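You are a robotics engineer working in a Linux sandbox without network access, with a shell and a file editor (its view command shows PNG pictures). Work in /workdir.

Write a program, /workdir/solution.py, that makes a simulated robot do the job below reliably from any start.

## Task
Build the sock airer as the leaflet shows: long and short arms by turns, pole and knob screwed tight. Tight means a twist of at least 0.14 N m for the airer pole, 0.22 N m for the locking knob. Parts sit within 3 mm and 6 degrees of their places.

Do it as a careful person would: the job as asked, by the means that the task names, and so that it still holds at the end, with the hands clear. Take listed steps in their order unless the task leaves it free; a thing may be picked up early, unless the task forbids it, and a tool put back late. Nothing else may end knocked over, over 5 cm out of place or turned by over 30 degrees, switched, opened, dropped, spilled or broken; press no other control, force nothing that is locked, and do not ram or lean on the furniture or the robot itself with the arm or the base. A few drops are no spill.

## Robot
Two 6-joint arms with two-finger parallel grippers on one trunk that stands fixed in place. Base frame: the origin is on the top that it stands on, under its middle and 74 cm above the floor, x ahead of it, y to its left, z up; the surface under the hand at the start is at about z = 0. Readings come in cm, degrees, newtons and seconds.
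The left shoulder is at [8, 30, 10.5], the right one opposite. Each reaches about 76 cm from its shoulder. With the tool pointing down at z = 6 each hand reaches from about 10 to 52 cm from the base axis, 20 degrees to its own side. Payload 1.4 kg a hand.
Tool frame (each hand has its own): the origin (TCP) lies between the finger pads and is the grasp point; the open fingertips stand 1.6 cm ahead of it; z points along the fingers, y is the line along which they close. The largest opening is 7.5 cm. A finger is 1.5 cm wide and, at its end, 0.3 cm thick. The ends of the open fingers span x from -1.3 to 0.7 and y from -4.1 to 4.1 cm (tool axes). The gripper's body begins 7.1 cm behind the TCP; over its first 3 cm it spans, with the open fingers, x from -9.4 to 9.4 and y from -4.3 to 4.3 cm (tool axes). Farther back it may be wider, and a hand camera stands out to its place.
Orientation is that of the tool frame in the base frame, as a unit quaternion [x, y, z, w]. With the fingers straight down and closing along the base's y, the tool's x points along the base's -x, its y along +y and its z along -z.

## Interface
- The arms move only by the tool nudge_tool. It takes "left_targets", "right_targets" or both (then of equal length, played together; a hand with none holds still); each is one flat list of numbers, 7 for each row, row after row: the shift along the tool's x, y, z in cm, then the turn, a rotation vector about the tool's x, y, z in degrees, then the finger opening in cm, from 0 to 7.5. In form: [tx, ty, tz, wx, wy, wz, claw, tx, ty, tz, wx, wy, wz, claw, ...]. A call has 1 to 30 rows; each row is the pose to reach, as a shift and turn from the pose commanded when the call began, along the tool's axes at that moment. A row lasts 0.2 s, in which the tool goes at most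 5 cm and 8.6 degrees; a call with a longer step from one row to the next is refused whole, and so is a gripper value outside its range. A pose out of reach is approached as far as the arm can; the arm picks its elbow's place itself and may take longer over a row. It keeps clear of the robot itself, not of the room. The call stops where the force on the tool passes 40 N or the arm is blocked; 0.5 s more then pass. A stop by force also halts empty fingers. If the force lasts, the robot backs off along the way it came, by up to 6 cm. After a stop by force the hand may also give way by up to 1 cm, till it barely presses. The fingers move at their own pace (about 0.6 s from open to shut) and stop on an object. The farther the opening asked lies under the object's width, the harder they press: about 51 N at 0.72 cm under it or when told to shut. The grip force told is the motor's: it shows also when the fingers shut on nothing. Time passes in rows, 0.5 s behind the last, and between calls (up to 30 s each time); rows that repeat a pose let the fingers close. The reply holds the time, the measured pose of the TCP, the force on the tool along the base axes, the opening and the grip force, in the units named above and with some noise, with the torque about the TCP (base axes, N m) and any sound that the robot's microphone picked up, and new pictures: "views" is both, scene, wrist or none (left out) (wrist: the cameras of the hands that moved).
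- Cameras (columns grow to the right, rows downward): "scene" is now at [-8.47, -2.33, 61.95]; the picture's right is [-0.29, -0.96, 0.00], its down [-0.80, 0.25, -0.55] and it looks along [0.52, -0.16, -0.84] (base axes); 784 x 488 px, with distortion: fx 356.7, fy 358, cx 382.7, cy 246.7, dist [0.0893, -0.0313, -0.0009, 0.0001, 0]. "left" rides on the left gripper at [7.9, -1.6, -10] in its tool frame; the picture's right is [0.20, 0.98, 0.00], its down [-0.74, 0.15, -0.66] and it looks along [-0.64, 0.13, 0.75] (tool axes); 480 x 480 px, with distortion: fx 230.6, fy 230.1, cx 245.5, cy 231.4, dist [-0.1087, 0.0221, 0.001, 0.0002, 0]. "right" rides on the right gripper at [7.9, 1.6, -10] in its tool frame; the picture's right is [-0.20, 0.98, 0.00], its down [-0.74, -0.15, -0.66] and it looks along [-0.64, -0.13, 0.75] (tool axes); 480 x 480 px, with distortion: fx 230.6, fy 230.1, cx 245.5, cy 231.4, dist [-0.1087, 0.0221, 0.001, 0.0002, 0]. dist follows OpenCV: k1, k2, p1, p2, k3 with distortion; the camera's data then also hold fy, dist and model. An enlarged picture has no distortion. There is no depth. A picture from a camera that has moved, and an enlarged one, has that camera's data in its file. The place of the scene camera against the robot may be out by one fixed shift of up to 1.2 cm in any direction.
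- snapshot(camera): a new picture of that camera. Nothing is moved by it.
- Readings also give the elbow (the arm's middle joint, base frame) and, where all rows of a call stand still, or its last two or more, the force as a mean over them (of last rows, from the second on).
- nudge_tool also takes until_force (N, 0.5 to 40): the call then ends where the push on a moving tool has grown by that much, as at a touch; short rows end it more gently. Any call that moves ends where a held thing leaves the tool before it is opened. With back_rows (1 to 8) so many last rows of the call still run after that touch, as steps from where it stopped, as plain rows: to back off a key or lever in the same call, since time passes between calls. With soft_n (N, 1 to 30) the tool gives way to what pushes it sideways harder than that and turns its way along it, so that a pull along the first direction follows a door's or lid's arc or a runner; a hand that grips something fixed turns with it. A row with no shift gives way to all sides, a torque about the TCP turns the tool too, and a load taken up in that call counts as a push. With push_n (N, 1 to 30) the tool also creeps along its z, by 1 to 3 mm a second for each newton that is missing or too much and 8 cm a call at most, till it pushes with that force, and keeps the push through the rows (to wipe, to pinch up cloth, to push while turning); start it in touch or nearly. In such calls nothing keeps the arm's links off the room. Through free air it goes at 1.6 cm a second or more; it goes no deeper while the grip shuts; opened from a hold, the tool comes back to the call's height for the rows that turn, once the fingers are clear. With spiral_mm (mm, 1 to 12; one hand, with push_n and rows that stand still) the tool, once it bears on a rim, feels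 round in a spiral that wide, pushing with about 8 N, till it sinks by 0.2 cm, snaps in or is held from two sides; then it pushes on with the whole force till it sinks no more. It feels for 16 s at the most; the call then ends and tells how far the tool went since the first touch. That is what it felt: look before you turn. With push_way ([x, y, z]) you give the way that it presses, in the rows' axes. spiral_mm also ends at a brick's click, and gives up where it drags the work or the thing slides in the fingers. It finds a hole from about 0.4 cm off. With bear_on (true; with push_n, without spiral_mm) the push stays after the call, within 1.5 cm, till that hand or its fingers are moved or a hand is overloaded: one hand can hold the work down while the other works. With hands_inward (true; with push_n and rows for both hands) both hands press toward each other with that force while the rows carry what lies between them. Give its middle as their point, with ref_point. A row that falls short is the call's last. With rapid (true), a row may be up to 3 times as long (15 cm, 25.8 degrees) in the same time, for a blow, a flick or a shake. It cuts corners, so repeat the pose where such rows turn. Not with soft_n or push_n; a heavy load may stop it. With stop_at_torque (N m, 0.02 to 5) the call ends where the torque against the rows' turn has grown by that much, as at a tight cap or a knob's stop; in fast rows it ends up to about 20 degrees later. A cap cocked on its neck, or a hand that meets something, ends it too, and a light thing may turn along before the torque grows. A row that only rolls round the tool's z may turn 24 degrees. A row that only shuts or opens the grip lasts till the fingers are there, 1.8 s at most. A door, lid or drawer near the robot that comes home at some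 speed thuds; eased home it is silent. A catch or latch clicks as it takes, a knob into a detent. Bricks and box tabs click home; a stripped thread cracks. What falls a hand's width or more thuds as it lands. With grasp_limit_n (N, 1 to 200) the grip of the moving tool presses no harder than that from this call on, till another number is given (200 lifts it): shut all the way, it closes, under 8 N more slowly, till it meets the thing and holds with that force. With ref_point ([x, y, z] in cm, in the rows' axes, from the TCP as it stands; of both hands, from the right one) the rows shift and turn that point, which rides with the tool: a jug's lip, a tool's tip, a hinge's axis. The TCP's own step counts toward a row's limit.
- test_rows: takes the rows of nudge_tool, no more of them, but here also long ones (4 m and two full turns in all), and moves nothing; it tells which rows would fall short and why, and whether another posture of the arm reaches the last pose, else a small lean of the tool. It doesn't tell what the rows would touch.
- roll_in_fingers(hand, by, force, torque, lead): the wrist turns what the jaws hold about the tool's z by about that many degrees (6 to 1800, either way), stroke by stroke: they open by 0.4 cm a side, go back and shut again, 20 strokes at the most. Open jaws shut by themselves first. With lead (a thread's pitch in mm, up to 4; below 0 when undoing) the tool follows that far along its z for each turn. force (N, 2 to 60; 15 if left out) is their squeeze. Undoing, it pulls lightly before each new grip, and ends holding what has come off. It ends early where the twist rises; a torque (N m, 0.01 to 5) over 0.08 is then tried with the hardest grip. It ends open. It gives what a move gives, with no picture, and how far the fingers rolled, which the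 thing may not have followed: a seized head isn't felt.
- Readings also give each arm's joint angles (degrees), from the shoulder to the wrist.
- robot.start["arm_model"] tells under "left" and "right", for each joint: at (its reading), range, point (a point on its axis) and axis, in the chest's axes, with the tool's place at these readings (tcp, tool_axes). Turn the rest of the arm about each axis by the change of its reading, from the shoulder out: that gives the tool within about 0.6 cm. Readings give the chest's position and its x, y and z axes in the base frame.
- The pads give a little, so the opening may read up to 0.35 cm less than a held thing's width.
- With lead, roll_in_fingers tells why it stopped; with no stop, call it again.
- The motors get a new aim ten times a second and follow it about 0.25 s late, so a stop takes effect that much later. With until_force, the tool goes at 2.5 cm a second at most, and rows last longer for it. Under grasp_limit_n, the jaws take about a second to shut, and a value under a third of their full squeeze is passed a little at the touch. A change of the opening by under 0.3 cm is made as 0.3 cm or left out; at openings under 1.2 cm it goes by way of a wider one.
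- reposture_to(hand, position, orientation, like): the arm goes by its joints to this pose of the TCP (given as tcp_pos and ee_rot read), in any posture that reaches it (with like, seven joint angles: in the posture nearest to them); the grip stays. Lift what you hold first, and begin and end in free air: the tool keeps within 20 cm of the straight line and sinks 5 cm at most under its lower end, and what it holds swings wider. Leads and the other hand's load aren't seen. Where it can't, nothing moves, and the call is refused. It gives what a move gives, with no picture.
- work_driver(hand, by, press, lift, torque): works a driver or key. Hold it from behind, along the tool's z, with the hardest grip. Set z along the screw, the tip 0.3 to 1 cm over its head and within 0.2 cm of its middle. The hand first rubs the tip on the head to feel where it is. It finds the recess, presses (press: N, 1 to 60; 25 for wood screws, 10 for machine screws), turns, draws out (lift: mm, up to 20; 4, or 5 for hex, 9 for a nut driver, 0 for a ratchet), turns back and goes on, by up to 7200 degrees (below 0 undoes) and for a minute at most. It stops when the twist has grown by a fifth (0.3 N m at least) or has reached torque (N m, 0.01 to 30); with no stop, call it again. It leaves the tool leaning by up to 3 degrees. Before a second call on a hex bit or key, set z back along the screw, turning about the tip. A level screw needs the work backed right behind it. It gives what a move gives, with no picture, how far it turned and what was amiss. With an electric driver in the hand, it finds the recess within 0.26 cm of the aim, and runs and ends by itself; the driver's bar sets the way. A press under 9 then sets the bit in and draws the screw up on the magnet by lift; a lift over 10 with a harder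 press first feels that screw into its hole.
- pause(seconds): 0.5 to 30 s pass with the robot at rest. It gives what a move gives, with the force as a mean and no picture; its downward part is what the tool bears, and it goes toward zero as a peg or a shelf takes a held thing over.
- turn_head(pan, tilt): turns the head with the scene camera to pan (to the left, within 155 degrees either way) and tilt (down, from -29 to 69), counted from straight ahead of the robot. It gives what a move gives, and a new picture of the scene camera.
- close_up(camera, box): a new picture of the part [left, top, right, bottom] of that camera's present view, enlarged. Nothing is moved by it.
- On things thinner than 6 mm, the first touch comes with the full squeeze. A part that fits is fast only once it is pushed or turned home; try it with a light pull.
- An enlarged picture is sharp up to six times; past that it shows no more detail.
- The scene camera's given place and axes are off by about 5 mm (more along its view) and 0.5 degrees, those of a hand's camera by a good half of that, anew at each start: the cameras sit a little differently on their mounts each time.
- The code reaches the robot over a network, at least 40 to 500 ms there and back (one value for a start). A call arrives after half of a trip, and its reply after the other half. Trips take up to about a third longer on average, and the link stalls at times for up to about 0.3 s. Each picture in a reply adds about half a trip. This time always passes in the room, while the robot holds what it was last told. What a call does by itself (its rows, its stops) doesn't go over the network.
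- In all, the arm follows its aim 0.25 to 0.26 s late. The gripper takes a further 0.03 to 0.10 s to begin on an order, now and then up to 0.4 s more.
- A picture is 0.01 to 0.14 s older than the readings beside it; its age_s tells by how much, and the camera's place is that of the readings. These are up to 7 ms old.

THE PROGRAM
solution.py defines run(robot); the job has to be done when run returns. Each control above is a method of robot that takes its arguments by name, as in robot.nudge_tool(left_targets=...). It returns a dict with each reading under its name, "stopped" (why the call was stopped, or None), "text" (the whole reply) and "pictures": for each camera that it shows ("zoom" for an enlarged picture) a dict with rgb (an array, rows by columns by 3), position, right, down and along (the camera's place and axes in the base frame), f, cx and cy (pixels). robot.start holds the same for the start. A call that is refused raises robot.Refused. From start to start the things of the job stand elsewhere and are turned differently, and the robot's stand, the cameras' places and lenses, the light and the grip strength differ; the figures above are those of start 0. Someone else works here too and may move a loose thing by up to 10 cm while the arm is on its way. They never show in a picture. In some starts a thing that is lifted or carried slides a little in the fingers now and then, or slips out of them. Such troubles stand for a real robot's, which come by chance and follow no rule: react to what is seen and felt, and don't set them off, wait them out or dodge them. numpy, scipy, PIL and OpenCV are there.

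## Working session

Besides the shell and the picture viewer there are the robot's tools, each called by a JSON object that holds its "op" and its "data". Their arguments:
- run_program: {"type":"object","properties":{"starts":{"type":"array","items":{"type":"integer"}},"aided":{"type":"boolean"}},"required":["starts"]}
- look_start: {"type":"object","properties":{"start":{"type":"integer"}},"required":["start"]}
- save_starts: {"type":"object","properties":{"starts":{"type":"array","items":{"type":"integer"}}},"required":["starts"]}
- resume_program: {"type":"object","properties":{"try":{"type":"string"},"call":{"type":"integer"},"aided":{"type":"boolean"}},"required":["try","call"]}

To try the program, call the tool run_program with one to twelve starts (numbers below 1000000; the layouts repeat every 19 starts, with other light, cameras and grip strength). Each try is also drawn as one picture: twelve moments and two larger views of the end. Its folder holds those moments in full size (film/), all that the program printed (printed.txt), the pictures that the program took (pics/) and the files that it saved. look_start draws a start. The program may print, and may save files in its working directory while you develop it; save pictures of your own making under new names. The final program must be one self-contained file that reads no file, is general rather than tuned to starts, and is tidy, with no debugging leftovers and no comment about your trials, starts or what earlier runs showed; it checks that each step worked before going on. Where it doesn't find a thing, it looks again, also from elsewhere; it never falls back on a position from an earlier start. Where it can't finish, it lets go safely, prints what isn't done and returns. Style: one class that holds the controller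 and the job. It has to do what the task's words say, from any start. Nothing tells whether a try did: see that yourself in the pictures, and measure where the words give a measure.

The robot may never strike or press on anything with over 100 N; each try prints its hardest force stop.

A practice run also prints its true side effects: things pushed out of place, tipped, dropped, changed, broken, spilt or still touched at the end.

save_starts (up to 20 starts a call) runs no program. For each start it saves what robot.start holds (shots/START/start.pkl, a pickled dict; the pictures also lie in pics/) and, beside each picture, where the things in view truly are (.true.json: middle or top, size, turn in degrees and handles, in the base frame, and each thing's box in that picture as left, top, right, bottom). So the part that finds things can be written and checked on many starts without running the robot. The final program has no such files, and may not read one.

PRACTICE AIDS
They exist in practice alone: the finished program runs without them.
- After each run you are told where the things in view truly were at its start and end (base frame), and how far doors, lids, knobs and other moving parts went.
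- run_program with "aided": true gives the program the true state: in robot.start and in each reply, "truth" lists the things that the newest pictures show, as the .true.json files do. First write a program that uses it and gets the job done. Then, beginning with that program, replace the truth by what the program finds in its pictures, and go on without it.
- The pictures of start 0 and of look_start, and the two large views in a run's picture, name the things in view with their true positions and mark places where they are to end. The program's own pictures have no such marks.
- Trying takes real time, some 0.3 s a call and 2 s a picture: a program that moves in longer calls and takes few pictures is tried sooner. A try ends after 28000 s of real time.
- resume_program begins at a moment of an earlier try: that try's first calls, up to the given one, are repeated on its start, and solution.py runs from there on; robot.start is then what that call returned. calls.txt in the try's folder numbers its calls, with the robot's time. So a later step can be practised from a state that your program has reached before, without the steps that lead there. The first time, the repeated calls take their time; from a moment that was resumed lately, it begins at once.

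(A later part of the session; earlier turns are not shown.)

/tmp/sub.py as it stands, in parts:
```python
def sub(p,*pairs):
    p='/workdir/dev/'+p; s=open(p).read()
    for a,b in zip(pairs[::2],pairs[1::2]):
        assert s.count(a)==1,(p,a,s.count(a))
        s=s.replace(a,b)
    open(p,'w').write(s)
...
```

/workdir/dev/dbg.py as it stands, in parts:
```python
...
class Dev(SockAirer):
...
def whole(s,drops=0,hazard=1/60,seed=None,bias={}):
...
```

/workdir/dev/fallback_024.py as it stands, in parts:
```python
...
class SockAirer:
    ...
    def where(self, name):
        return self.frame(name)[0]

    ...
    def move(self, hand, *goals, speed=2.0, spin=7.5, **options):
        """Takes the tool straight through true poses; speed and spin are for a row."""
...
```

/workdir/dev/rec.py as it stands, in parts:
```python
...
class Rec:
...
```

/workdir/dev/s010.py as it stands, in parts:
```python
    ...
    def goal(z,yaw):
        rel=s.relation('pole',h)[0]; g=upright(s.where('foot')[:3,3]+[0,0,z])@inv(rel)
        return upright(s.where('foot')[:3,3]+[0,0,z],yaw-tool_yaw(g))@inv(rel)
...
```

```bash
cd /workdir; cat /tmp/sub.py; grep -n "for _ in range(2):" -A4 dev/p4_take.py; cat dev/build.sh dev/make_final.py
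```

```text
def sub(p,*pairs):
    p='/workdir/dev/'+p; s=open(p).read()
    for a,b in zip(pairs[::2],pairs[1::2]):
        assert s.count(a)==1,(p,a,s.count(a))
        s=s.replace(a,b)
    open(p,'w').write(s)
def method(p,name,text):
    import re
    p='/workdir/dev/'+p; s=open(p).read()
    m=re.search(r'^    def '+name+r'\(.*?(?=^    def |^    @|^    # ---|\Z)',s,re.S|re.M); assert m,name
    s=s[:m.start()]+(text.strip('\n')+'\n'+('\n' if m.end()<len(s) else '') if text else '')+s[m.end():]
    open(p,'w').write(s)
97:        for _ in range(2):
98-            if norm((goal - self.where(hand))[:3, 3]) > 0.17:
99-                self.move(hand, goal)
100-        self.note_state("at", name, hand)
101-        if abs(self.set_grip(hand, 0, 40) - hold.width) > 0.4:
#!/bin/bash
cd /workdir/dev; cat p1_geometry.py p2_core.py p3_find.py p4_take.py p5_fit.py > airer.py
import re
s=open('/workdir/dev/airer.py').read()
s=re.sub(r'\n    def note(_state)?\(self, \*what\):\n        pass\n','',s)
s=re.sub(r'^ *self\.note(_state)?\(.*\n','',s,flags=re.M)
s=s.rstrip()+'''


def run(robot):
    airer = SockAirer(robot)
    airer.build()
    airer.finish()
'''
assert 'note_state' not in s and 'self.note' not in s
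open('/workdir/dev/final.py','w').write(s)
print(len(s.split('\n')),'lines; long:',[i+1 for i,l in enumerate(s.split('\n')) if len(l)>120])
```

```bash
cd /workdir; cmp solution.py dev/fallback_024.py && echo "solution is the fallback"; sed -n 78,118p dev/p4_take.py
```

```text
solution is the fallback
        self.take_stock(hand)
        self.take_stock("scene")

    def pick(self, hand, name, hold):
        """Takes a part from where it lies, or from the other hand."""
        giver = self.parts[name].parent
        if giver is None:
            self.park(OTHER[hand])
        self.arms[hand].hold = hold
        self.travel(hand, self.away(hand, self.where(name) @ hold.pose, 8), hold.gape)
        for back in (3, 0):
            if not self.spot(name, hand, [np.zeros(6), sigmas(2, 4, 1.0, 0.5)], need=0.5):
                if giver:
                    raise Setback(f"the {name} isn't in the {giver} hand as it was")
                return self.relocate(hand, name)
            goal = self.where(name) @ hold.pose
            if back and self.ease(hand, goal, self.gauge(hand, [name, giver]), hold.gape) < -0.3:
                return print(f"The {name} has to be taken another way.")
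            self.move(hand, self.away(hand, goal, back), speed=1.2)
        for _ in range(2):
            if norm((goal - self.where(hand))[:3, 3]) > 0.17:
                self.move(hand, goal)
        self.note_state("at", name, hand)
        if abs(self.set_grip(hand, 0, 40) - hold.width) > 0.4:
            raise Setback(f"the {hand} hand missed the {name}")
        self.note_state("shut", name, hand)
        seen = self.relation(hand, name)[0]
        held = turn("z", 0 if name in ARMS else wrap(tool_yaw(seen) - tool_yaw(hold.pose))) @ hold.pose
        slid = to_step(inv(held) @ seen) * [0, 1, 0, 1, 0, 1]
        self.put(name, hand, inv(held @ from_step(slid)), sigmas(0.3, 0.3, 0.02, 0.02))
        self.seats.pop(name, None)
        self.refuted.clear()
        self.loosen(name, [0, 0.03, 0, 0.1, 0, 0.1], self.pads(hand, name))
        if giver:
            self.withdraw(giver)
        else:
            here, up = self.where(hand), HANDLING[kind_of(name)].clear if self.where(name)[2, 3] > 15 else 1.5
            self.move(hand, self.away(hand, here, up=up), self.away(hand, here, 4, up), speed=1.0)
        self.check_hold(hand, name)

    def grips(self, hand):
```

```bash
cd /workdir; python - <<'E'
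import sys; sys.path.insert(0,'/tmp')
from sub import *
sub('p4_take.py','''        for _ in range(2):
            if norm((goal - self.where(hand))[:3, 3]) > 0.17:
                self.move(hand, goal)
''','''        for _ in range(2):
            touching = giver is None and self.now[hand + "_contact_force"][2] > 6.5
            if touching:
                goal[2, 3] = self.where(hand)[2, 3] + 0.15
            if touching or norm((goal - self.where(hand))[:3, 3]) > 0.17:
                self.move(hand, goal)
''')
E
cd dev; ./build.sh; cd ..; cat > solution.py <<'E'
import sys; sys.path.insert(0,'/workdir/dev')
from dbg import *
def run(robot): whole(Dev(Rec(robot)), drops=2, hazard=1/90, bias={'long':3,'short':3})
E
```

```text
(no output)
```

{"op": "run_program", "data": {"starts": [152,153,154,155,156,157,158,159,160,161,162,163], "aided": true}}

```text
start 152: the program ran to its end; ended at 1238 s after 754 calls; force stops 0; side effects: none; picture: runs/027_start152/film.png
truly, at the start (base frame, cm): airer hub middle [59.9, 8.7, 1.6], turned 8.0 degrees; long airer arm middle [29.4, 17.6, 3.0], turned 0.0 degrees; long airer arm middle [29.4, 13.2, 3.0], turned 0.0 degrees; long airer arm middle [29.4, 8.8, 3.0], turned 0.0 degrees; long airer arm middle [29.4, 4.4, 3.0], turned 0.0 degrees; short airer arm middle [27.6, -40.4, 3.0], turned 0.0 degrees; short airer arm middle [27.6, -44.8, 3.0], turned 0.0 degrees; short airer arm middle [27.6, -49.2, 3.0], turned 0.0 degrees; short airer arm middle [27.6, -53.6, 3.0], turned 0.0 degrees; hub cover middle [42.6, -1.2, 0.7], turned -16.0 degrees; airer pole middle [47.5, -55.5, 10.4], turned -90.0 degrees; locking knob middle [38.8, -34.1, 1.6], turned -72.0 degrees; airer foot middle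 [33.0, -18.0, 2.3], turned -90.0 degrees
truly, at the end (base frame, cm): airer hub middle [32.9, -18.0, 18.0], turned 113.0 degrees; long airer arm middle [36.2, -10.3, 18.6], turned 67.0 degrees; long airer arm middle [40.7, -21.3, 18.6], turned -23.0 degrees; long airer arm middle [29.7, -25.8, 18.6], turned -113.0 degrees; long airer arm middle [25.2, -14.8, 18.6], turned 157.0 degrees; short airer arm middle [30.5, -11.9, 18.6], turned 111.0 degrees; short airer arm middle [26.8, -20.6, 18.6], turned -158.0 degrees; short airer arm middle [35.4, -24.2, 18.6], turned -69.0 degrees; short airer arm middle [39.1, -15.6, 18.6], turned 21.0 degrees; hub cover middle [33.0, -18.0, 20.4], turned 33.0 degrees; airer pole middle [33.0, -18.0, 12.8], turned 11.0 degrees; locking knob middle [33.0, -18.0, 22.6], turned -104.0 degrees
The pole took a twist of 0.28 N m.
Setback: injected drop.
Setback: the long 1 can't be got into the right hold.
The knob took a twist of 0.42 N m.
The airer is built.
real 2022 cpu 167

start 153: the program ran to its end; ended at 3308 s after 1586 calls; force stops 0; side effects: none; picture: runs/027_start153/film.png
truly, at the start (base frame, cm): airer hub middle [32.0, 27.7, 1.6], turned 15.0 degrees; long airer arm middle [29.4, 17.6, 3.0], turned 0.0 degrees; long airer arm middle [29.4, 13.2, 3.0], turned 0.0 degrees; long airer arm middle [29.4, 8.8, 3.0], turned 0.0 degrees; long airer arm middle [29.4, 4.4, 3.0], turned 0.0 degrees; short airer arm middle [27.6, -40.4, 3.0], turned 0.0 degrees; short airer arm middle [27.6, -44.8, 3.0], turned 0.0 degrees; short airer arm middle [27.6, -49.2, 3.0], turned 0.0 degrees; short airer arm middle [27.6, -53.6, 3.0], turned 0.0 degrees; hub cover middle [53.0, 1.6, 0.7], turned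 59.0 degrees; airer pole middle [47.5, -55.5, 10.4], turned -90.0 degrees; locking knob middle [43.0, -31.9, 1.6], turned 154.0 degrees; airer foot middle [33.0, -18.0, 2.3], turned -90.0 degrees; leaflet middle [63.4, -27.7, 13.3], turned -85.0 degrees
truly, at the end (base frame, cm): airer hub middle [33.0, -18.1, 18.0], turned 12.0 degrees; long airer arm middle [31.2, -9.9, 18.4], turned 102.0 degrees; long airer arm middle [41.2, -16.3, 18.4], turned 12.0 degrees; long airer arm middle [34.8, -26.3, 18.4], turned -78.0 degrees; long airer arm middle [24.8, -19.9, 18.4], turned -168.0 degrees; short airer arm middle [27.4, -14.5, 18.5], turned 147.0 degrees; short airer arm middle [15.0, 11.1, 0.5], turned -63.0 degrees; short airer arm middle [29.4, -23.7, 18.5], turned -123.0 degrees; short airer arm middle [38.6, -21.7, 18.5], turned -33.0 degrees; hub cover middle [53.0, 1.6, 0.7], turned 59.0 degrees; airer pole middle [33.0, -18.0, 12.8], turned 4.0 degrees; locking knob middle [43.0, -31.9, 1.6], turned 154.0 degrees
The pole took a twist of 0.28 N m.
Setback: injected drop.
Setback: injected drop.
Setback: the short 4 can't be got into the right hold.
Setback: the short 4 can't be got into the right hold.
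Setback: the short 4 can't be got into the right hold.
Setback: the left arm was stopped in row 7 (left hand): the held thing left the tool; the commanded pose is no
Setback: the short 4 can't be got into the right hold.
Setback: the left arm was stopped in row 5 (left hand): the held thing left the tool; the commanded pose is no
Setback: the short 2 can't be got into the right hold.
Setback: the short 2 can't be got into the right hold.
The short 4 isn't where it was seen.
The short 4 isn't where it was seen.
Setback: neither hand can take the short 4.
Setback: neither hand can take the short 4.
Setback: the short 4 is nowhere to be seen.
Setback: the short 4 is nowhere to be seen.
Setback: neither hand can take the short 4.
Not fitted: short 2, short 4, cover, knob.
real 4736 cpu 1344

start 154: the program ran to its end; ended at 1015 s after 704 calls; force stops 0; side effects: none; picture: runs/027_start154/film.png
truly, at the start (base frame, cm): airer hub middle [44.3, 13.8, 1.6], turned -62.0 degrees; long airer arm middle [29.4, 17.6, 3.0], turned 0.0 degrees; long airer arm middle [29.4, 13.2, 3.0], turned 0.0 degrees; long airer arm middle [29.4, 8.8, 3.0], turned 0.0 degrees; long airer arm middle [29.4, 4.4, 3.0], turned 0.0 degrees; short airer arm middle [27.6, -40.4, 3.0], turned 0.0 degrees; short airer arm middle [27.6, -44.8, 3.0], turned 0.0 degrees; short airer arm middle [27.6, -49.2, 3.0], turned 0.0 degrees; short airer arm middle [27.6, -53.6, 3.0], turned 0.0 degrees; hub cover middle [39.7, 27.4, 0.7], turned -124.0 degrees; airer pole middle [47.5, -55.5, 10.4], turned -90.0 degrees; locking knob middle [50.9, -43.9, 2.6], turned 172.0 degrees; airer foot middle [33.0, -18.0, 2.3], turned -90.0 degrees
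truly, at the end (base frame, cm): airer hub middle [32.7, -18.1, 18.0], turned -19.0 degrees; long airer arm middle [35.7, -10.2, 18.6], turned 69.0 degrees; long airer arm middle [40.5, -21.1, 18.6], turned -21.0 degrees; long airer arm middle [29.7, -25.9, 18.6], turned -111.0 degrees; long airer arm middle [24.9, -15.1, 18.6], turned 159.0 degrees; short airer arm middle [30.0, -12.0, 18.6], turned 114.0 degrees; short airer arm middle [26.7, -20.8, 18.6], turned -156.0 degrees; short airer arm middle [35.4, -24.1, 18.6], turned -66.0 degrees; short airer arm middle [38.8, -15.4, 18.6], turned 24.0 degrees; hub cover middle [32.7, -18.0, 20.4], turned 77.0 degrees; airer pole middle [32.7, -18.0, 12.8], turned 3.0 degrees; locking knob middle [32.7, -18.0, 22.6], turned -166.0 degrees
The pole took a twist of 0.30 N m.
Setback: injected drop.
Setback: injected drop.
The knob took a twist of 0.43 N m.
The airer is built.
real 1726 cpu 146

start 155: the program ran to its end; ended at 930 s after 514 calls; force stops 9, the hardest at 50 N; side effects: airer long is still touched; picture: runs/027_start155/film.png
truly, at the start (base frame, cm): airer hub middle [43.6, 17.6, 1.6], turned 95.0 degrees; long airer arm middle [29.4, 17.6, 3.0], turned 0.0 degrees; long airer arm middle [29.4, 13.2, 3.0], turned 0.0 degrees; long airer arm middle [29.4, 8.8, 3.0], turned 0.0 degrees; long airer arm middle [29.4, 4.4, 3.0], turned 0.0 degrees; short airer arm middle [27.6, -40.4, 3.0], turned 0.0 degrees; short airer arm middle [27.6, -44.8, 3.0], turned 0.0 degrees; short airer arm middle [27.6, -49.2, 3.0], turned 0.0 degrees; short airer arm middle [27.6, -53.6, 3.0], turned 0.0 degrees; hub cover middle [37.1, -4.0, 0.7], turned 50.0 degrees; airer pole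 middle [47.5, -55.5, 10.4], turned -90.0 degrees; locking knob middle [52.7, -41.3, 1.6], turned 107.0 degrees; airer foot middle [33.0, -18.0, 2.3], turned -90.0 degrees
truly, at the end (base frame, cm): airer hub middle [33.0, -18.0, 18.0], turned 145.0 degrees; long airer arm middle [39.0, 5.2, 2.4], turned 44.0 degrees; long airer arm middle [26.1, -13.2, 18.4], turned 145.0 degrees; short airer arm middle [27.6, -40.4, 3.0], turned 0.0 degrees; short airer arm middle [27.6, -44.8, 3.0], turned 0.0 degrees; short airer arm middle [27.6, -49.2, 3.0], turned 0.0 degrees; short airer arm middle [27.6, -53.6, 3.0], turned 0.0 degrees; hub cover middle [37.1, -4.0, 0.7], turned 50.0 degrees; airer pole middle [33.0, -18.0, 12.8], turned 15.0 degrees; airer foot middle [33.0, -18.0, 2.3], turned -90.0 degrees; leaflet middle [62.9, -13.0, 13.3], turned -91.0 degrees
The pole took a twist of 0.28 N m.
Setback: injected drop.
Setback: injected drop.
The hub isn't where it was seen.
The long 2 isn't where it was seen.
The long 2 isn't where it was seen.
The long 2 isn't where it was seen.
The long 1 has to be taken another way.
The long 1 isn't where it was seen.
The long 1 isn't where it was seen.
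The long 1 isn't where it was seen.
Setback: the long 1 isn't in the right hand as it was.
Setback: the long 1 isn't in the right hand as it was.
Setback: the right arm was stopped in row 8 (right hand): the force on the tool passed its limit at 45 N (the 
Setback: the right arm was stopped in row 8 (right hand): the force on the tool passed its limit at 48 N (the 
Setback: the right arm was stopped in row 8 (right hand): the force on the tool passed its limit at 50 N (the 
Setback: the right arm was stopped in row 8 (right hand): the force on the tool passed its limit at 49 N (the 
Setback: the right arm was stopped in row 8 (right hand): the force on the tool passed its limit at 48 N (the 
Setback: the right arm was stopped in row 8 (right hand): the force on the tool passed its limit at 47 N (the 
Setback: the right arm was stopped in row 8 (right hand): the force on the tool passed its limit at 44 N (the 
Setback: the right arm was stopped in row 8 (right hand): the force on the tool passed its limit at 44 N (the 
Not fitted: long 1, short 1, short 2, short 3, short 4, cover, knob.
real 1451 cpu 227

start 156: the program ran to its end; ended at 2380 s after 1398 calls; force stops 0; side effects: none; picture: runs/027_start156/film.png
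truly, at the start (base frame, cm): airer hub middle [43.2, 9.7, 1.6], turned 16.0 degrees; long airer arm middle [29.4, 17.6, 3.0], turned 0.0 degrees; long airer arm middle [29.4, 13.2, 3.0], turned 0.0 degrees; long airer arm middle [29.4, 8.8, 3.0], turned 0.0 degrees; long airer arm middle [29.4, 4.4, 3.0], turned 0.0 degrees; short airer arm middle [27.6, -40.4, 3.0], turned 0.0 degrees; short airer arm middle [27.6, -44.8, 3.0], turned 0.0 degrees; short airer arm middle [27.6, -49.2, 3.0], turned 0.0 degrees; short airer arm middle [27.6, -53.6, 3.0], turned 0.0 degrees; hub cover middle [32.6, 26.0, 0.7], turned 126.0 degrees; airer pole middle [47.5, -55.5, 10.4], turned -90.0 degrees; locking knob middle [50.1, -38.3, 2.6], turned 86.0 degrees; airer foot middle [33.0, -18.0, 2.3], turned -90.0 degrees
truly, at the end (base frame, cm): airer hub middle [33.0, -18.0, 18.0], turned 103.0 degrees; long airer arm middle [31.2, -9.8, 18.4], turned 103.0 degrees; long airer arm middle [41.2, -16.2, 18.4], turned 13.0 degrees; long airer arm middle [34.8, -26.3, 18.4], turned -77.0 degrees; long airer arm middle [24.8, -19.9, 18.4], turned -167.0 degrees; short airer arm middle [15.4, 10.5, 0.5], turned -57.0 degrees; short airer arm middle [27.4, -14.5, 18.5], turned 148.0 degrees; short airer arm middle [29.4, -23.7, 18.5], turned -122.0 degrees; short airer arm middle [38.6, -21.6, 18.5], turned -32.0 degrees; hub cover middle [32.6, 26.0, 0.7], turned 126.0 degrees; airer pole middle [33.0, -18.0, 12.8], turned 14.0 degrees; locking knob middle [50.1, -38.3, 2.6], turned 86.0 degrees
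The pole took a twist of 0.30 N m.
Setback: injected drop.
Setback: neither hand can take the short 1.
Setback: neither hand can take the short 1.
Setback: injected drop.
Setback: the short 1 can't be got into the right hold.
The short 1 isn't where it was seen.
Setback: the short 1 can't be got into the right hold.
Setback: the short 1 can't be got into the right hold.
Setback: the short 1 can't be got into the right hold.
Setback: the short 1 can't be got into the right hold.
Setback: the short 1 can't be got into the right hold.
Setback: the short 1 can't be got into the right hold.
Setback: the short 1 can't be got into the right hold.
Setback: the short 1 can't be got into the right hold.
Setback: the short 1 can't be got into the right hold.
Setback: the short 1 can't be got into the right hold.
Setback: the short 1 can't be got into the right hold.
Setback: the short 1 can't be got into the right hold.
Not fitted: short 1, cover, knob.
real 3333 cpu 633

start 157: the program ran to its end; ended at 967 s after 641 calls; force stops 0; side effects: none; picture: runs/027_start157/film.png
truly, at the start (base frame, cm): airer hub middle [33.7, -6.6, 1.6], turned -26.0 degrees; long airer arm middle [24.4, 12.6, 3.0], turned 0.0 degrees; long airer arm middle [24.4, 8.2, 3.0], turned 0.0 degrees; long airer arm middle [24.4, 3.8, 3.0], turned 0.0 degrees; long airer arm middle [24.4, -0.6, 3.0], turned 0.0 degrees; short airer arm middle [22.6, -45.4, 3.0], turned 0.0 degrees; short airer arm middle [22.6, -49.8, 3.0], turned 0.0 degrees; short airer arm middle [22.6, -54.2, 3.0], turned 0.0 degrees; short airer arm middle [22.6, -58.6, 3.0], turned 0.0 degrees; hub cover middle [8.7, -10.7, 0.7], turned -91.0 degrees; airer pole middle [42.5, -60.5, 10.4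], turned -90.0 degrees; locking knob middle [33.1, -43.2, 1.6], turned 92.0 degrees; leaflet middle [53.4, -18.0, 13.3], turned -92.0 degrees; airer foot middle [28.0, -23.0, 2.3], turned -90.0 degrees
truly, at the end (base frame, cm): airer hub middle [27.9, -23.0, 18.0], turned -26.0 degrees; long airer arm middle [31.8, -15.6, 18.6], turned 63.0 degrees; long airer arm middle [35.3, -26.9, 18.6], turned -28.0 degrees; long airer arm middle [24.0, -30.5, 18.6], turned -118.0 degrees; long airer arm middle [20.5, -19.2, 18.6], turned 152.0 degrees; short airer arm middle [25.9, -16.7, 18.6], turned 107.0 degrees; short airer arm middle [21.6, -25.0, 18.6], turned -162.0 degrees; short airer arm middle [29.9, -29.4, 18.6], turned -73.0 degrees; short airer arm middle [34.2, -21.0, 18.6], turned 17.0 degrees; hub cover middle [27.9, -23.0, 20.4], turned -152.0 degrees; airer pole middle [28.0, -23.0, 12.8], turned 8.0 degrees; locking knob middle [28.0, -23.0, 22.6], turned 77.0 degrees
The pole took a twist of 0.28 N m.
Setback: injected drop.
The knob took a twist of 0.44 N m.
The airer is built.
real 1657 cpu 149

start 158: the program ran to its end; ended at 114 s after 196 calls; force stops 0; side effects: none; picture: runs/027_start158/film.png
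truly, at the start (base frame, cm): airer hub middle [41.7, 25.7, 1.6], turned -17.0 degrees; long airer arm middle [29.4, 17.6, 3.0], turned 0.0 degrees; long airer arm middle [29.4, 13.2, 3.0], turned 0.0 degrees; long airer arm middle [29.4, 8.8, 3.0], turned 0.0 degrees; long airer arm middle [29.4, 4.4, 3.0], turned 0.0 degrees; short airer arm middle [27.6, -40.4, 3.0], turned 0.0 degrees; short airer arm middle [27.6, -44.8, 3.0], turned 0.0 degrees; short airer arm middle [27.6, -49.2, 3.0], turned 0.0 degrees; short airer arm middle [27.6, -53.6, 3.0], turned 0.0 degrees; hub cover middle [18.7, -1.7, 0.7], turned 68.0 degrees; airer pole middle [47.5, -55.5, 10.4], turned -90.0 degrees; locking knob middle [47.5, -44.4, 2.6], turned 70.0 degrees; airer foot middle [33.0, -18.0, 2.3], turned -90.0 degrees
truly, at the end (base frame, cm): airer hub middle [41.7, 25.7, 1.6], turned -17.0 degrees; long airer arm middle [29.4, 17.6, 3.0], turned 0.0 degrees; long airer arm middle [29.4, 13.2, 3.0], turned 0.0 degrees; long airer arm middle [29.4, 8.8, 3.0], turned 0.0 degrees; long airer arm middle [29.4, 4.4, 3.0], turned 0.0 degrees; short airer arm middle [27.6, -40.4, 3.0], turned 0.0 degrees; short airer arm middle [27.6, -44.8, 3.0], turned 0.0 degrees; short airer arm middle [27.6, -49.2, 3.0], turned 0.0 degrees; short airer arm middle [27.6, -53.6, 3.0], turned 0.0 degrees; hub cover middle [18.7, -1.7, 0.7], turned 68.0 degrees; airer pole middle [33.9, -43.0, 1.3], turned 0.0 degrees; locking knob middle [47.5, -44.4, 2.6], turned 70.0 degrees
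Setback: injected drop.
Setback: neither hand can take the pole.
Setback: neither hand can take the pole.
Setback: neither hand can take the pole.
Setback: neither hand can take the pole.
Setback: neither hand can take the pole.
Setback: neither hand can take the pole.
Setback: neither hand can take the pole.
Setback: neither hand can take the pole.
Setback: neither hand can take the pole.
Not fitted: pole, hub, long 1, long 2, long 3, long 4, short 1, short 2, short 3, short 4, cover, knob.
real 313 cpu 49

start 159: the program ran to its end; ended at 519 s after 358 calls; force stops 0; side effects: none; picture: runs/027_start159/film.png
truly, at the start (base frame, cm): airer hub middle [42.4, -3.1, 1.6], turned -71.0 degrees; long airer arm middle [29.4, 17.6, 3.0], turned 0.0 degrees; long airer arm middle [29.4, 13.2, 3.0], turned 0.0 degrees; long airer arm middle [29.4, 8.8, 3.0], turned 0.0 degrees; long airer arm middle [29.4, 4.4, 3.0], turned 0.0 degrees; short airer arm middle [27.6, -40.4, 3.0], turned 0.0 degrees; short airer arm middle [27.6, -44.8, 3.0], turned 0.0 degrees; short airer arm middle [27.6, -49.2, 3.0], turned 0.0 degrees; short airer arm middle [27.6, -53.6, 3.0], turned 0.0 degrees; hub cover middle [47.7, 13.5, 0.7], turned 171.0 degrees; airer pole middle [47.5, -55.5, 10.4], turned -90.0 degrees; locking knob middle [46.6, -35.0, 1.6], turned 37.0 degrees; airer foot middle [33.0, -18.0, 2.3], turned -90.0 degrees
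truly, at the end (base frame, cm): airer hub middle [42.4, -3.1, 1.6], turned -71.0 degrees; long airer arm middle [29.4, 17.6, 3.0], turned 0.0 degrees; long airer arm middle [29.4, 13.2, 3.0], turned 0.0 degrees; long airer arm middle [29.4, 8.8, 3.0], turned 0.0 degrees; long airer arm middle [29.4, 4.4, 3.0], turned 0.0 degrees; short airer arm middle [27.6, -40.4, 3.0], turned 0.0 degrees; short airer arm middle [27.6, -44.8, 3.0], turned 0.0 degrees; short airer arm middle [27.6, -49.2, 3.0], turned 0.0 degrees; short airer arm middle [27.6, -53.6, 3.0], turned 0.0 degrees; hub cover middle [47.7, 13.5, 0.7], turned 171.0 degrees; airer pole middle [32.7, -18.1, 13.1], turned -8.0 degrees; locking knob middle [46.6, -35.0, 1.6], turned 37.0 degrees
Setback: injected drop.
Setback: the pole doesn't stand as it was set down.
Setback: injected drop.
Setback: the left arm fell short.
Setback: the pole and its place don't look as they should.
Setback: the pole and its place don't look as they should.
Setback: the pole and its place don't look as they should.
Setback: the pole and its place don't look as they should.
Setback: the pole and its place don't look as they should.
Setback: the pole and its place don't look as they should.
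Not fitted: pole, hub, long 1, long 2, long 3, long 4, short 1, short 2, short 3, short 4, cover, knob.
real 861 cpu 132

start 160: the program ran to its end; ended at 1045 s after 649 calls; force stops 0; side effects: none; picture: runs/027_start160/film.png
truly, at the start (base frame, cm): airer hub middle [47.9, -21.8, 1.6], turned -177.0 degrees; long airer arm middle [29.4, 7.6, 3.0], turned 0.0 degrees; long airer arm middle [29.4, 3.2, 3.0], turned 0.0 degrees; long airer arm middle [29.4, -1.2, 3.0], turned 0.0 degrees; long airer arm middle [29.4, -5.6, 3.0], turned 0.0 degrees; short airer arm middle [27.6, -50.4, 3.0], turned 0.0 degrees; short airer arm middle [27.6, -54.8, 3.0], turned 0.0 degrees; short airer arm middle [27.6, -59.2, 3.0], turned 0.0 degrees; short airer arm middle [27.6, -63.6, 3.0], turned 0.0 degrees; hub cover middle [50.0, 2.4, 0.7], turned 124.0 degrees; airer pole middle [47.5, -65.5, 10.4], turned -90.0 degrees; locking knob middle [50.8, -60.4, 2.6], turned -82.0 degrees; airer foot middle [33.0, -28.0, 2.3], turned -90.0 degrees
truly, at the end (base frame, cm): airer hub middle [32.9, -28.0, 18.0], turned -131.0 degrees; long airer arm middle [38.5, -21.7, 18.6], turned 48.0 degrees; long airer arm middle [39.2, -33.6, 18.6], turned -42.0 degrees; long airer arm middle [27.3, -34.2, 18.6], turned -132.0 degrees; long airer arm middle [26.7, -22.4, 18.6], turned 138.0 degrees; short airer arm middle [32.6, -21.4, 18.6], turned 93.0 degrees; short airer arm middle [26.3, -28.3, 18.6], turned -177.0 degrees; short airer arm middle [33.3, -34.6, 18.6], turned -87.0 degrees; short airer arm middle [39.6, -27.6, 18.6], turned 3.0 degrees; hub cover middle [33.0, -28.0, 20.4], turned 77.0 degrees; airer pole middle [33.0, -28.0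, 12.8], turned 7.0 degrees; locking knob middle [33.0, -28.0, 22.6], turned -64.0 degrees
The pole took a twist of 0.37 N m.
Setback: injected drop.
Setback: injected drop.
The knob took a twist of 0.43 N m.
The airer is built.
real 1754 cpu 160

start 161: the program ran to its end; ended at 999 s after 614 calls; force stops 0; side effects: none; picture: runs/027_start161/film.png
truly, at the start (base frame, cm): airer hub middle [20.2, 15.7, 1.6], turned 176.0 degrees; long airer arm middle [29.4, 7.6, 3.0], turned 0.0 degrees; long airer arm middle [29.4, 3.2, 3.0], turned 0.0 degrees; long airer arm middle [29.4, -1.2, 3.0], turned 0.0 degrees; long airer arm middle [29.4, -5.6, 3.0], turned 0.0 degrees; short airer arm middle [27.6, -50.4, 3.0], turned 0.0 degrees; short airer arm middle [27.6, -54.8, 3.0], turned 0.0 degrees; short airer arm middle [27.6, -59.2, 3.0], turned 0.0 degrees; short airer arm middle [27.6, -63.6, 3.0], turned 0.0 degrees; hub cover middle [33.2, -14.5, 0.7], turned 94.0 degrees; airer pole middle [47.5, -65.5, 10.4], turned -90.0 degrees; locking knob middle [38.5, -54.9, 1.6], turned 31.0 degrees; airer foot middle [33.0, -28.0, 2.3], turned -90.0 degrees; leaflet middle [58.7, -14.7, 13.3], turned -87.0 degrees
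truly, at the end (base frame, cm): airer hub middle [32.9, -27.9, 18.0], turned -177.0 degrees; long airer arm middle [38.7, -21.8, 18.6], turned 47.0 degrees; long airer arm middle [39.0, -33.7, 18.6], turned -44.0 degrees; long airer arm middle [27.2, -34.0, 18.6], turned -134.0 degrees; long airer arm middle [26.8, -22.2, 18.6], turned 136.0 degrees; short airer arm middle [32.7, -21.3, 18.6], turned 92.0 degrees; short airer arm middle [26.3, -28.1, 18.6], turned -179.0 degrees; short airer arm middle [33.1, -34.6, 18.6], turned -89.0 degrees; short airer arm middle [39.6, -27.8, 18.6], turned 1.0 degrees; hub cover middle [33.0, -28.0, 20.4], turned 106.0 degrees; airer pole middle [33.0, -28.0, 12.8], turned -55.0 degrees; locking knob middle [33.0, -28.0, 22.6], turned 48.0 degrees
The pole took a twist of 0.31 N m.
The knob took a twist of 0.41 N m.
The airer is built.
real 1708 cpu 130

start 162: the program ran to its end; ended at 1299 s after 854 calls; force stops 0; side effects: none; picture: runs/027_start162/film.png
truly, at the start (base frame, cm): airer hub middle [50.8, 15.0, 1.6], turned -21.0 degrees; long airer arm middle [29.4, 17.6, 3.0], turned 0.0 degrees; long airer arm middle [29.4, 13.2, 3.0], turned 0.0 degrees; long airer arm middle [29.4, 8.8, 3.0], turned 0.0 degrees; long airer arm middle [29.4, 4.4, 3.0], turned 0.0 degrees; short airer arm middle [27.6, -40.4, 3.0], turned 0.0 degrees; short airer arm middle [27.6, -44.8, 3.0], turned 0.0 degrees; short airer arm middle [27.6, -49.2, 3.0], turned 0.0 degrees; short airer arm middle [27.6, -53.6, 3.0], turned 0.0 degrees; hub cover middle [36.9, -1.3, 0.7], turned 10.0 degrees; airer pole middle [47.5, -55.5, 10.4], turned -90.0 degrees; locking knob middle [50.5, -44.1, 2.6],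 turned 47.0 degrees; airer foot middle [33.0, -18.0, 2.3], turned -90.0 degrees
truly, at the end (base frame, cm): airer hub middle [32.7, -17.9, 18.0], turned 25.0 degrees; long airer arm middle [35.7, -10.1, 18.6], turned 68.0 degrees; long airer arm middle [40.5, -21.0, 18.6], turned -22.0 degrees; long airer arm middle [29.5, -25.7, 18.6], turned -112.0 degrees; long airer arm middle [24.9, -14.8, 18.6], turned 158.0 degrees; short airer arm middle [30.0, -11.8, 18.6], turned 113.0 degrees; short airer arm middle [26.5, -20.5, 18.6], turned -158.0 degrees; short airer arm middle [35.3, -24.0, 18.6], turned -67.0 degrees; short airer arm middle [38.7, -15.3, 18.6], turned 23.0 degrees; hub cover middle [32.7, -17.9, 20.4], turned 38.0 degrees; airer pole middle [32.7, -18.0, 12.8], turned -57.0 degrees; locking knob middle [32.7, -18.0, 22.6], turned 43.0 degrees
The pole took a twist of 0.29 N m.
Setback: the long 1 can't be got into the right hold.
Setback: the left arm was stopped in row 9 (left hand): the held thing left the tool; the commanded pose is no
Setback: injected drop.
Setback: injected drop.
The knob took a twist of 0.38 N m.
The airer is built.
real 2209 cpu 207

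start 163: the program ran to its end; ended at 1036 s after 606 calls; force stops 0; side effects: none; picture: runs/027_start163/film.png
truly, at the start (base frame, cm): airer hub middle [54.6, 17.5, 1.6], turned -70.0 degrees; long airer arm middle [29.4, 17.6, 3.0], turned 0.0 degrees; long airer arm middle [29.4, 13.2, 3.0], turned 0.0 degrees; long airer arm middle [29.4, 8.8, 3.0], turned 0.0 degrees; long airer arm middle [29.4, 4.4, 3.0], turned 0.0 degrees; short airer arm middle [27.6, -40.4, 3.0], turned 0.0 degrees; short airer arm middle [27.6, -44.8, 3.0], turned 0.0 degrees; short airer arm middle [27.6, -49.2, 3.0], turned 0.0 degrees; short airer arm middle [27.6, -53.6, 3.0], turned 0.0 degrees; hub cover middle [43.3, 1.8, 0.7], turned 48.0 degrees; airer pole middle [47.5, -55.5, 10.4], turned -90.0 degrees; locking knob middle [45.4, -42.3, 2.6], turned 139.0 degrees; airer foot middle [33.0, -18.0, 2.3], turned -90.0 degrees
truly, at the end (base frame, cm): airer hub middle [33.0, -18.0, 18.0], turned -20.0 degrees; long airer arm middle [36.1, -10.2, 18.6], turned 68.0 degrees; long airer arm middle [40.7, -21.2, 18.6], turned -22.0 degrees; long airer arm middle [29.9, -25.8, 18.6], turned -112.0 degrees; long airer arm middle [25.1, -14.9, 18.6], turned 158.0 degrees; short airer arm middle [30.3, -11.9, 18.6], turned 113.0 degrees; short airer arm middle [26.9, -20.7, 18.6], turned -157.0 degrees; short airer arm middle [35.6, -24.1, 18.6], turned -67.0 degrees; short airer arm middle [39.1, -15.4, 18.6], turned 23.0 degrees; hub cover middle [33.0, -18.0, 20.4], turned 66.0 degrees; airer pole middle [33.0, -18.0, 12.8], turned 14.0 degrees; locking knob middle [33.0, -18.0, 22.6], turned 168.0 degrees
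The pole took a twist of 0.38 N m.
The knob took a twist of 0.45 N m.
The airer is built.
real 1716 cpu 134
```

```bash
cd /workdir; cp dev/fallback_024.py solution.py; grep -E "^(--|!!|==|PRINT|   TRUE|   missing)" runs/027_start156/dev.txt | grep -v "checkpoint" | awk '/INJECT/{f=1} f' | cut -c1-190 | head -70
```

```text
!! INJECT drop short 1 mid [ 34.9 -38.4  17. ] lean 14 low 14.1 x [0.96 0.22 0.19]
PRINT Setback: injected drop.
== RECOVER injected drop
-- identify short 1 scene: mid [ 34.1 -34.5   0.4] lean 90 low -0.0 x [-0.18 -0.98 -0.  ]
   TRUE short airer arm [33.6, -35.1, 0.5] -101.0 90 [0.0, 0.9]
   missing [] done 6
PRINT Setback: neither hand can take the short 1.
== RECOVER neither hand can take the short 1
   TRUE short airer arm [33.6, -35.1, 0.5] -101.0 90 [0.0, 0.9]
   missing [] done 6
PRINT Setback: neither hand can take the short 1.
== RECOVER neither hand can take the short 1
   TRUE short airer arm [33.6, -35.1, 0.5] -101.0 90 [0.0, 0.9]
   missing [] done 6
-- pick short 1 right from None mid [ 34.1 -34.5   0.3] lean 89 low -0.1 x [-0.18 -0.98 -0.  ] hold [ 7.3 -1.4 -0.6] tilt 90 
!! INJECT drop short 1 mid [42.8 -5.6 26.2] lean 89 low 23.8 x [-0.58 -0.73 -0.36]
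PRINT Setback: injected drop.
== RECOVER injected drop
-- identify short 1 scene: mid [43.4 -5.1  0.4] lean 90 low -0.0 x [-0.55 -0.83  0.  ]
   TRUE short airer arm [43.1, -5.8, 0.5] -124.0 90 [0.0, 0.9]
   missing [] done 6
-- pick short 1 left from None mid [43.4 -5.1  0.4] lean 90 low -0.0 x [-0.55 -0.83  0.  ] hold [ 8.2 -1.4 -0.6] tilt 90 
-- identify short 1 scene: mid [43.5 -1.3  0.4] lean 90 low -0.0 x [ 0.73 -0.68 -0.  ]
-- pick short 1 left from None mid [43.5 -1.3  0.4] lean 90 low -0.0 x [ 0.73 -0.68 -0.  ] hold [ 8.2 -1.4 -0.6] tilt 90 
-- identify short 1 scene: mid [40.8 -0.8  0.4] lean 89 low -0.0 x [ 0.75 -0.66 -0.01]
-- pick short 1 left from None mid [40.8 -0.8  0.4] lean 89 low -0.0 x [ 0.75 -0.66 -0.01] hold [ 7.8 -1.4 -0.6] tilt 90 
-- identify short 1 scene: mid [40.9 -1.1  0.4] lean 89 low -0.0 x [ 0.74 -0.68 -0.01]
-- pick short 1 left from None mid [40.9 -1.1  0.4] lean 89 low -0.0 x [ 0.74 -0.68 -0.01] hold [ 7.8 -1.4 -0.6] tilt 90 
PRINT Setback: the short 1 can't be got into the right hold.
== RECOVER the short 1 can't be got into the right hold
   TRUE short airer arm [30.6, 31.8, 17.6] 5.0 91 [16.6, 18.6]
   missing [] done 6
-- identify short 1 scene: mid [15.7 11.2  0.4] lean 89 low -0.0 x [ 0.47 -0.88 -0.  ]
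-- pick short 1 left from None mid [15.7 11.2  0.4] lean 89 low -0.0 x [ 0.47 -0.88 -0.  ] hold [ 8.2 -1.3 -0.6] tilt 90 
-- identify short 1 scene: mid [15.7 10.9  0.4] lean 89 low -0.0 x [ 0.41 -0.91  0.  ]
-- pick short 1 left from None mid [15.7 10.9  0.4] lean 89 low -0.0 x [ 0.41 -0.91  0.  ] hold [ 8.2 -1.3 -0.6] tilt 90 
-- identify short 1 scene: mid [16.1 11.6  0.4] lean 89 low -0.0 x [ 0.47 -0.88 -0.  ]
-- pick short 1 left from None mid [16.1 11.6  0.4] lean 89 low -0.0 x [ 0.47 -0.88 -0.  ] hold [ 8.2 -1.3 -0.6] tilt 90 
PRINT The short 1 isn't where it was seen.
-- identify short 1 left: None
-- identify short 1 scene: mid [17.6  2.5  0.4] lean 90 low -0.0 x [ 0.43 -0.9  -0.  ]
-- pick short 1 left from None mid [17.6  2.5  0.4] lean 90 low -0.0 x [ 0.43 -0.9  -0.  ] hold [ 7.8 -1.4 -0.6] tilt 90 
PRINT Setback: the short 1 can't be got into the right hold.
== RECOVER the short 1 can't be got into the right hold
   TRUE short airer arm [30.5, 31.9, 17.7] 5.0 91 [16.8, 18.6]
   missing [] done 6
-- identify short 1 scene: mid [16.2 11.8  0.4] lean 89 low -0.0 x [ 0.53 -0.85 -0.  ]
-- pick short 1 left from None mid [16.2 11.8  0.4] lean 89 low -0.0 x [ 0.53 -0.85 -0.  ] hold [ 8.2 -1.3 -0.6] tilt 90 
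-- identify short 1 scene: mid [15.3 10.8  0.4] lean 89 low -0.0 x [ 0.33 -0.94  0.  ]
-- pick short 1 left from None mid [15.3 10.8  0.4] lean 89 low -0.0 x [ 0.33 -0.94  0.  ] hold [ 8.2 -1.3 -0.6] tilt 90 
-- identify short 1 scene: mid [15.7 11.2  0.4] lean 89 low -0.0 x [ 0.42 -0.91  0.  ]
-- pick short 1 left from None mid [15.7 11.2  0.4] lean 89 low -0.0 x [ 0.42 -0.91  0.  ] hold [ 8.2 -1.3 -0.6] tilt 90 
PRINT Setback: the short 1 can't be got into the right hold.
== RECOVER the short 1 can't be got into the right hold
-- identify short 1 scene: mid [15.6 11.   0.4] lean 89 low -0.0 x [ 0.43 -0.9   0.  ]
   TRUE short airer arm [15.2, 10.4, 0.5] -65.0 90 [0.0, 0.9]
   missing [] done 6
-- pick short 3 right from None mid [ 28.2 -44.2   3. ] lean 0 low 1.1 x [ 1.  0. -0.] hold [ 4.5  0.  -0.1] tilt 30 proper
PRINT The short 3 is fitted.
-- pick short 4 right from None mid [ 28.2 -48.6   3. ] lean 0 low 1.2 x [ 1.  0. -0.] hold [ 4.5  0.  -0.1] tilt 30 proper
PRINT The short 4 is fitted.
-- pick short 2 right from None mid [ 28.2 -53.    3. ] lean 0 low 1.1 x [ 1.  0. -0.] hold [ 4.5  0.  -0.1] tilt 30 proper
PRINT The short 2 is fitted.
-- pick short 1 left from None mid [15.6 11.   0.4] lean 89 low -0.0 x [ 0.43 -0.9   0.  ] hold [ 8.2 -1.3 -0.6] tilt 90 
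-- identify short 1 scene: mid [15.6 11.   0.4] lean 89 low -0.0 x [ 0.37 -0.93  0.  ]
-- pick short 1 left from None mid [15.6 11.   0.4] lean 89 low -0.0 x [ 0.37 -0.93  0.  ] hold [ 8.2 -1.3 -0.6] tilt 90 
-- identify short 1 scene: mid [16.1 11.5  0.4] lean 89 low -0.0 x [ 0.45 -0.89  0.  ]
-- pick short 1 left from None mid [16.1 11.5  0.4] lean 89 low -0.0 x [ 0.45 -0.89  0.  ] hold [ 8.2 -1.3 -0.6] tilt 90 
-- identify short 1 scene: mid [16.1 11.5  0.4] lean 89 low -0.0 x [ 0.49 -0.87 -0.  ]
-- pick short 1 left from None mid [16.1 11.5  0.4] lean 89 low -0.0 x [ 0.49 -0.87 -0.  ] hold [ 8.2 -1.3 -0.6] tilt 90 
```

```bash
cd /workdir; grep -E "^(--|!!|==|PRINT|   TRUE|   missing)" runs/027_start162/dev.txt | grep -v "checkpoint" | cut -c1-190 | head -48
```

```text
-- pick pole right from None mid [ 47.5 -54.4  10.3] lean 0 low 0.9 x [ 1. -0. -0.] hold [ 0.  0. 12.] tilt 35 proper
PRINT The pole took a twist of 0.29 N m.
PRINT The pole is fitted.
-- pick hub right from None mid [50.4 15.8  1.6] lean 0 low 0.0 x [ 0.93 -0.36 -0.  ] hold [-0.  -0.4  2.2] tilt 40 proper
PRINT The hub is fitted.
-- pick long 4 right from None mid [29.1  5.2  3. ] lean 0 low 1.1 x [ 1. -0.  0.] hold [ 4.5  0.  -0.1] tilt 30 proper
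PRINT The long 4 is fitted.
-- pick long 3 right from None mid [29.1  9.6  3. ] lean 0 low 1.1 x [ 1. -0.  0.] hold [ 4.5  0.  -0.1] tilt 30 proper
PRINT The long 3 is fitted.
-- pick long 2 right from None mid [29.1 14.   3. ] lean 0 low 1.1 x [ 1. -0.  0.] hold [ 4.5  0.  -0.1] tilt 35 proper
PRINT The long 2 is fitted.
-- pick long 1 left from None mid [29.1 18.4  3. ] lean 0 low 1.1 x [ 1. -0.  0.] hold [ 4.5  0.  -0.1] tilt 30 proper
-- identify long 1 scene: mid [41.3 11.5  1. ] lean 8 low -0.0 x [ 0.88 -0.46 -0.14]
-- pick long 1 left from None mid [41.3 11.5  1. ] lean 8 low -0.0 x [ 0.88 -0.46 -0.14] hold [ 4.5  0.  -0.1] tilt 30 proper
-- identify long 1 scene: mid [41.1 11.7  1. ] lean 8 low -0.0 x [ 0.86 -0.48 -0.14]
-- pick long 1 left from None mid [41.1 11.7  1. ] lean 8 low -0.0 x [ 0.86 -0.48 -0.14] hold [ 4.5  0.  -0.1] tilt 30 proper
-- identify long 1 scene: mid [40.8 11.6  1. ] lean 8 low -0.0 x [ 0.88 -0.46 -0.14]
-- pick long 1 left from None mid [40.8 11.6  1. ] lean 8 low -0.0 x [ 0.88 -0.46 -0.14] hold [ 4.5  0.  -0.1] tilt 30 proper
PRINT Setback: the long 1 can't be got into the right hold.
== RECOVER the long 1 can't be got into the right hold
   TRUE long airer arm [35.5, 32.7, 17.6] 6.0 12 [14.2, 20.9]
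   TRUE long airer arm [39.9, -22.5, 18.5] -32.0 2 [16.3, 20.6]
   TRUE long airer arm [28.3, -25.1, 18.2] -122.0 4 [15.9, 20.6]
   TRUE long airer arm [25.7, -13.5, 18.4] 148.0 3 [16.3, 20.6]
   missing [] done 5
PRINT Setback: the left arm was stopped in row 9 (left hand): the held thing left the tool; the commanded pose is now the measured one.
== RECOVER the left arm was stopped in row 9 (left hand): the held thing left the tool; the commanded pose is now the measured one
-- identify long 1 scene: mid [39.9 17.7  0.4] lean 91 low -0.0 x [ 0.97 -0.24  0.  ]
   TRUE long airer arm [40.1, 17.0, 0.5] -14.0 90 [0.0, 0.9]
   TRUE long airer arm [39.9, -22.5, 18.5] -32.0 2 [16.3, 20.6]
   TRUE long airer arm [28.3, -25.1, 18.2] -122.0 4 [15.9, 20.6]
   TRUE long airer arm [25.7, -13.5, 18.4] 148.0 3 [16.3, 20.6]
   missing [] done 5
-- pick long 1 left from None mid [39.9 17.7  0.4] lean 91 low -0.0 x [ 0.97 -0.24  0.  ] hold [ 7.8  1.4 -0.6] tilt 90 
-- pick long 1 right from left mid [43.8 11.6  8.1] lean 52 low 6.7 x [ 0.94  0.32 -0.16] hold [ 4.5  0.  -0.1] tilt 35 proper
PRINT The long 1 is fitted.
-- pick short 2 right from None mid [ 27.4 -39.7   3. ] lean 0 low 1.1 x [ 1. -0. -0.] hold [ 4.5  0.  -0.1] tilt 30 proper
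PRINT The short 2 is fitted.
-- pick short 1 right from None mid [ 27.4 -44.1   3. ] lean 0 low 1.1 x [ 1. -0. -0.] hold [ 4.5  0.  -0.1] tilt 30 proper
!! INJECT drop short 1 mid [ 35.7 -12.   27. ] lean 6 low 24.7 x [0.52 0.85 0.08]
PRINT Setback: injected drop.
== RECOVER injected drop
-- identify short 1 scene: mid [42.8 -3.2  1.6] lean 176 low -0.0 x [-0.74 -0.66  0.07]
   TRUE short airer arm [43.0, -3.8, 1.6] -138.0 176 [-0.7, 3.8]
   missing [] done 7
-- pick short 1 left from None mid [42.8 -3.2  1.6] lean 176 low -0.0 x [-0.74 -0.66  0.07] hold [ 2.7 -0.  -1.8] tilt 150 
-- pick short 1 right from left mid [19.1 -2.9 28.3] lean 93 low 27.3 x [-0.77  0.63 -0.1 ] hold [ 4.5  0.  -0.1] tilt 35 proper
PRINT The short 1 is fitted.
```

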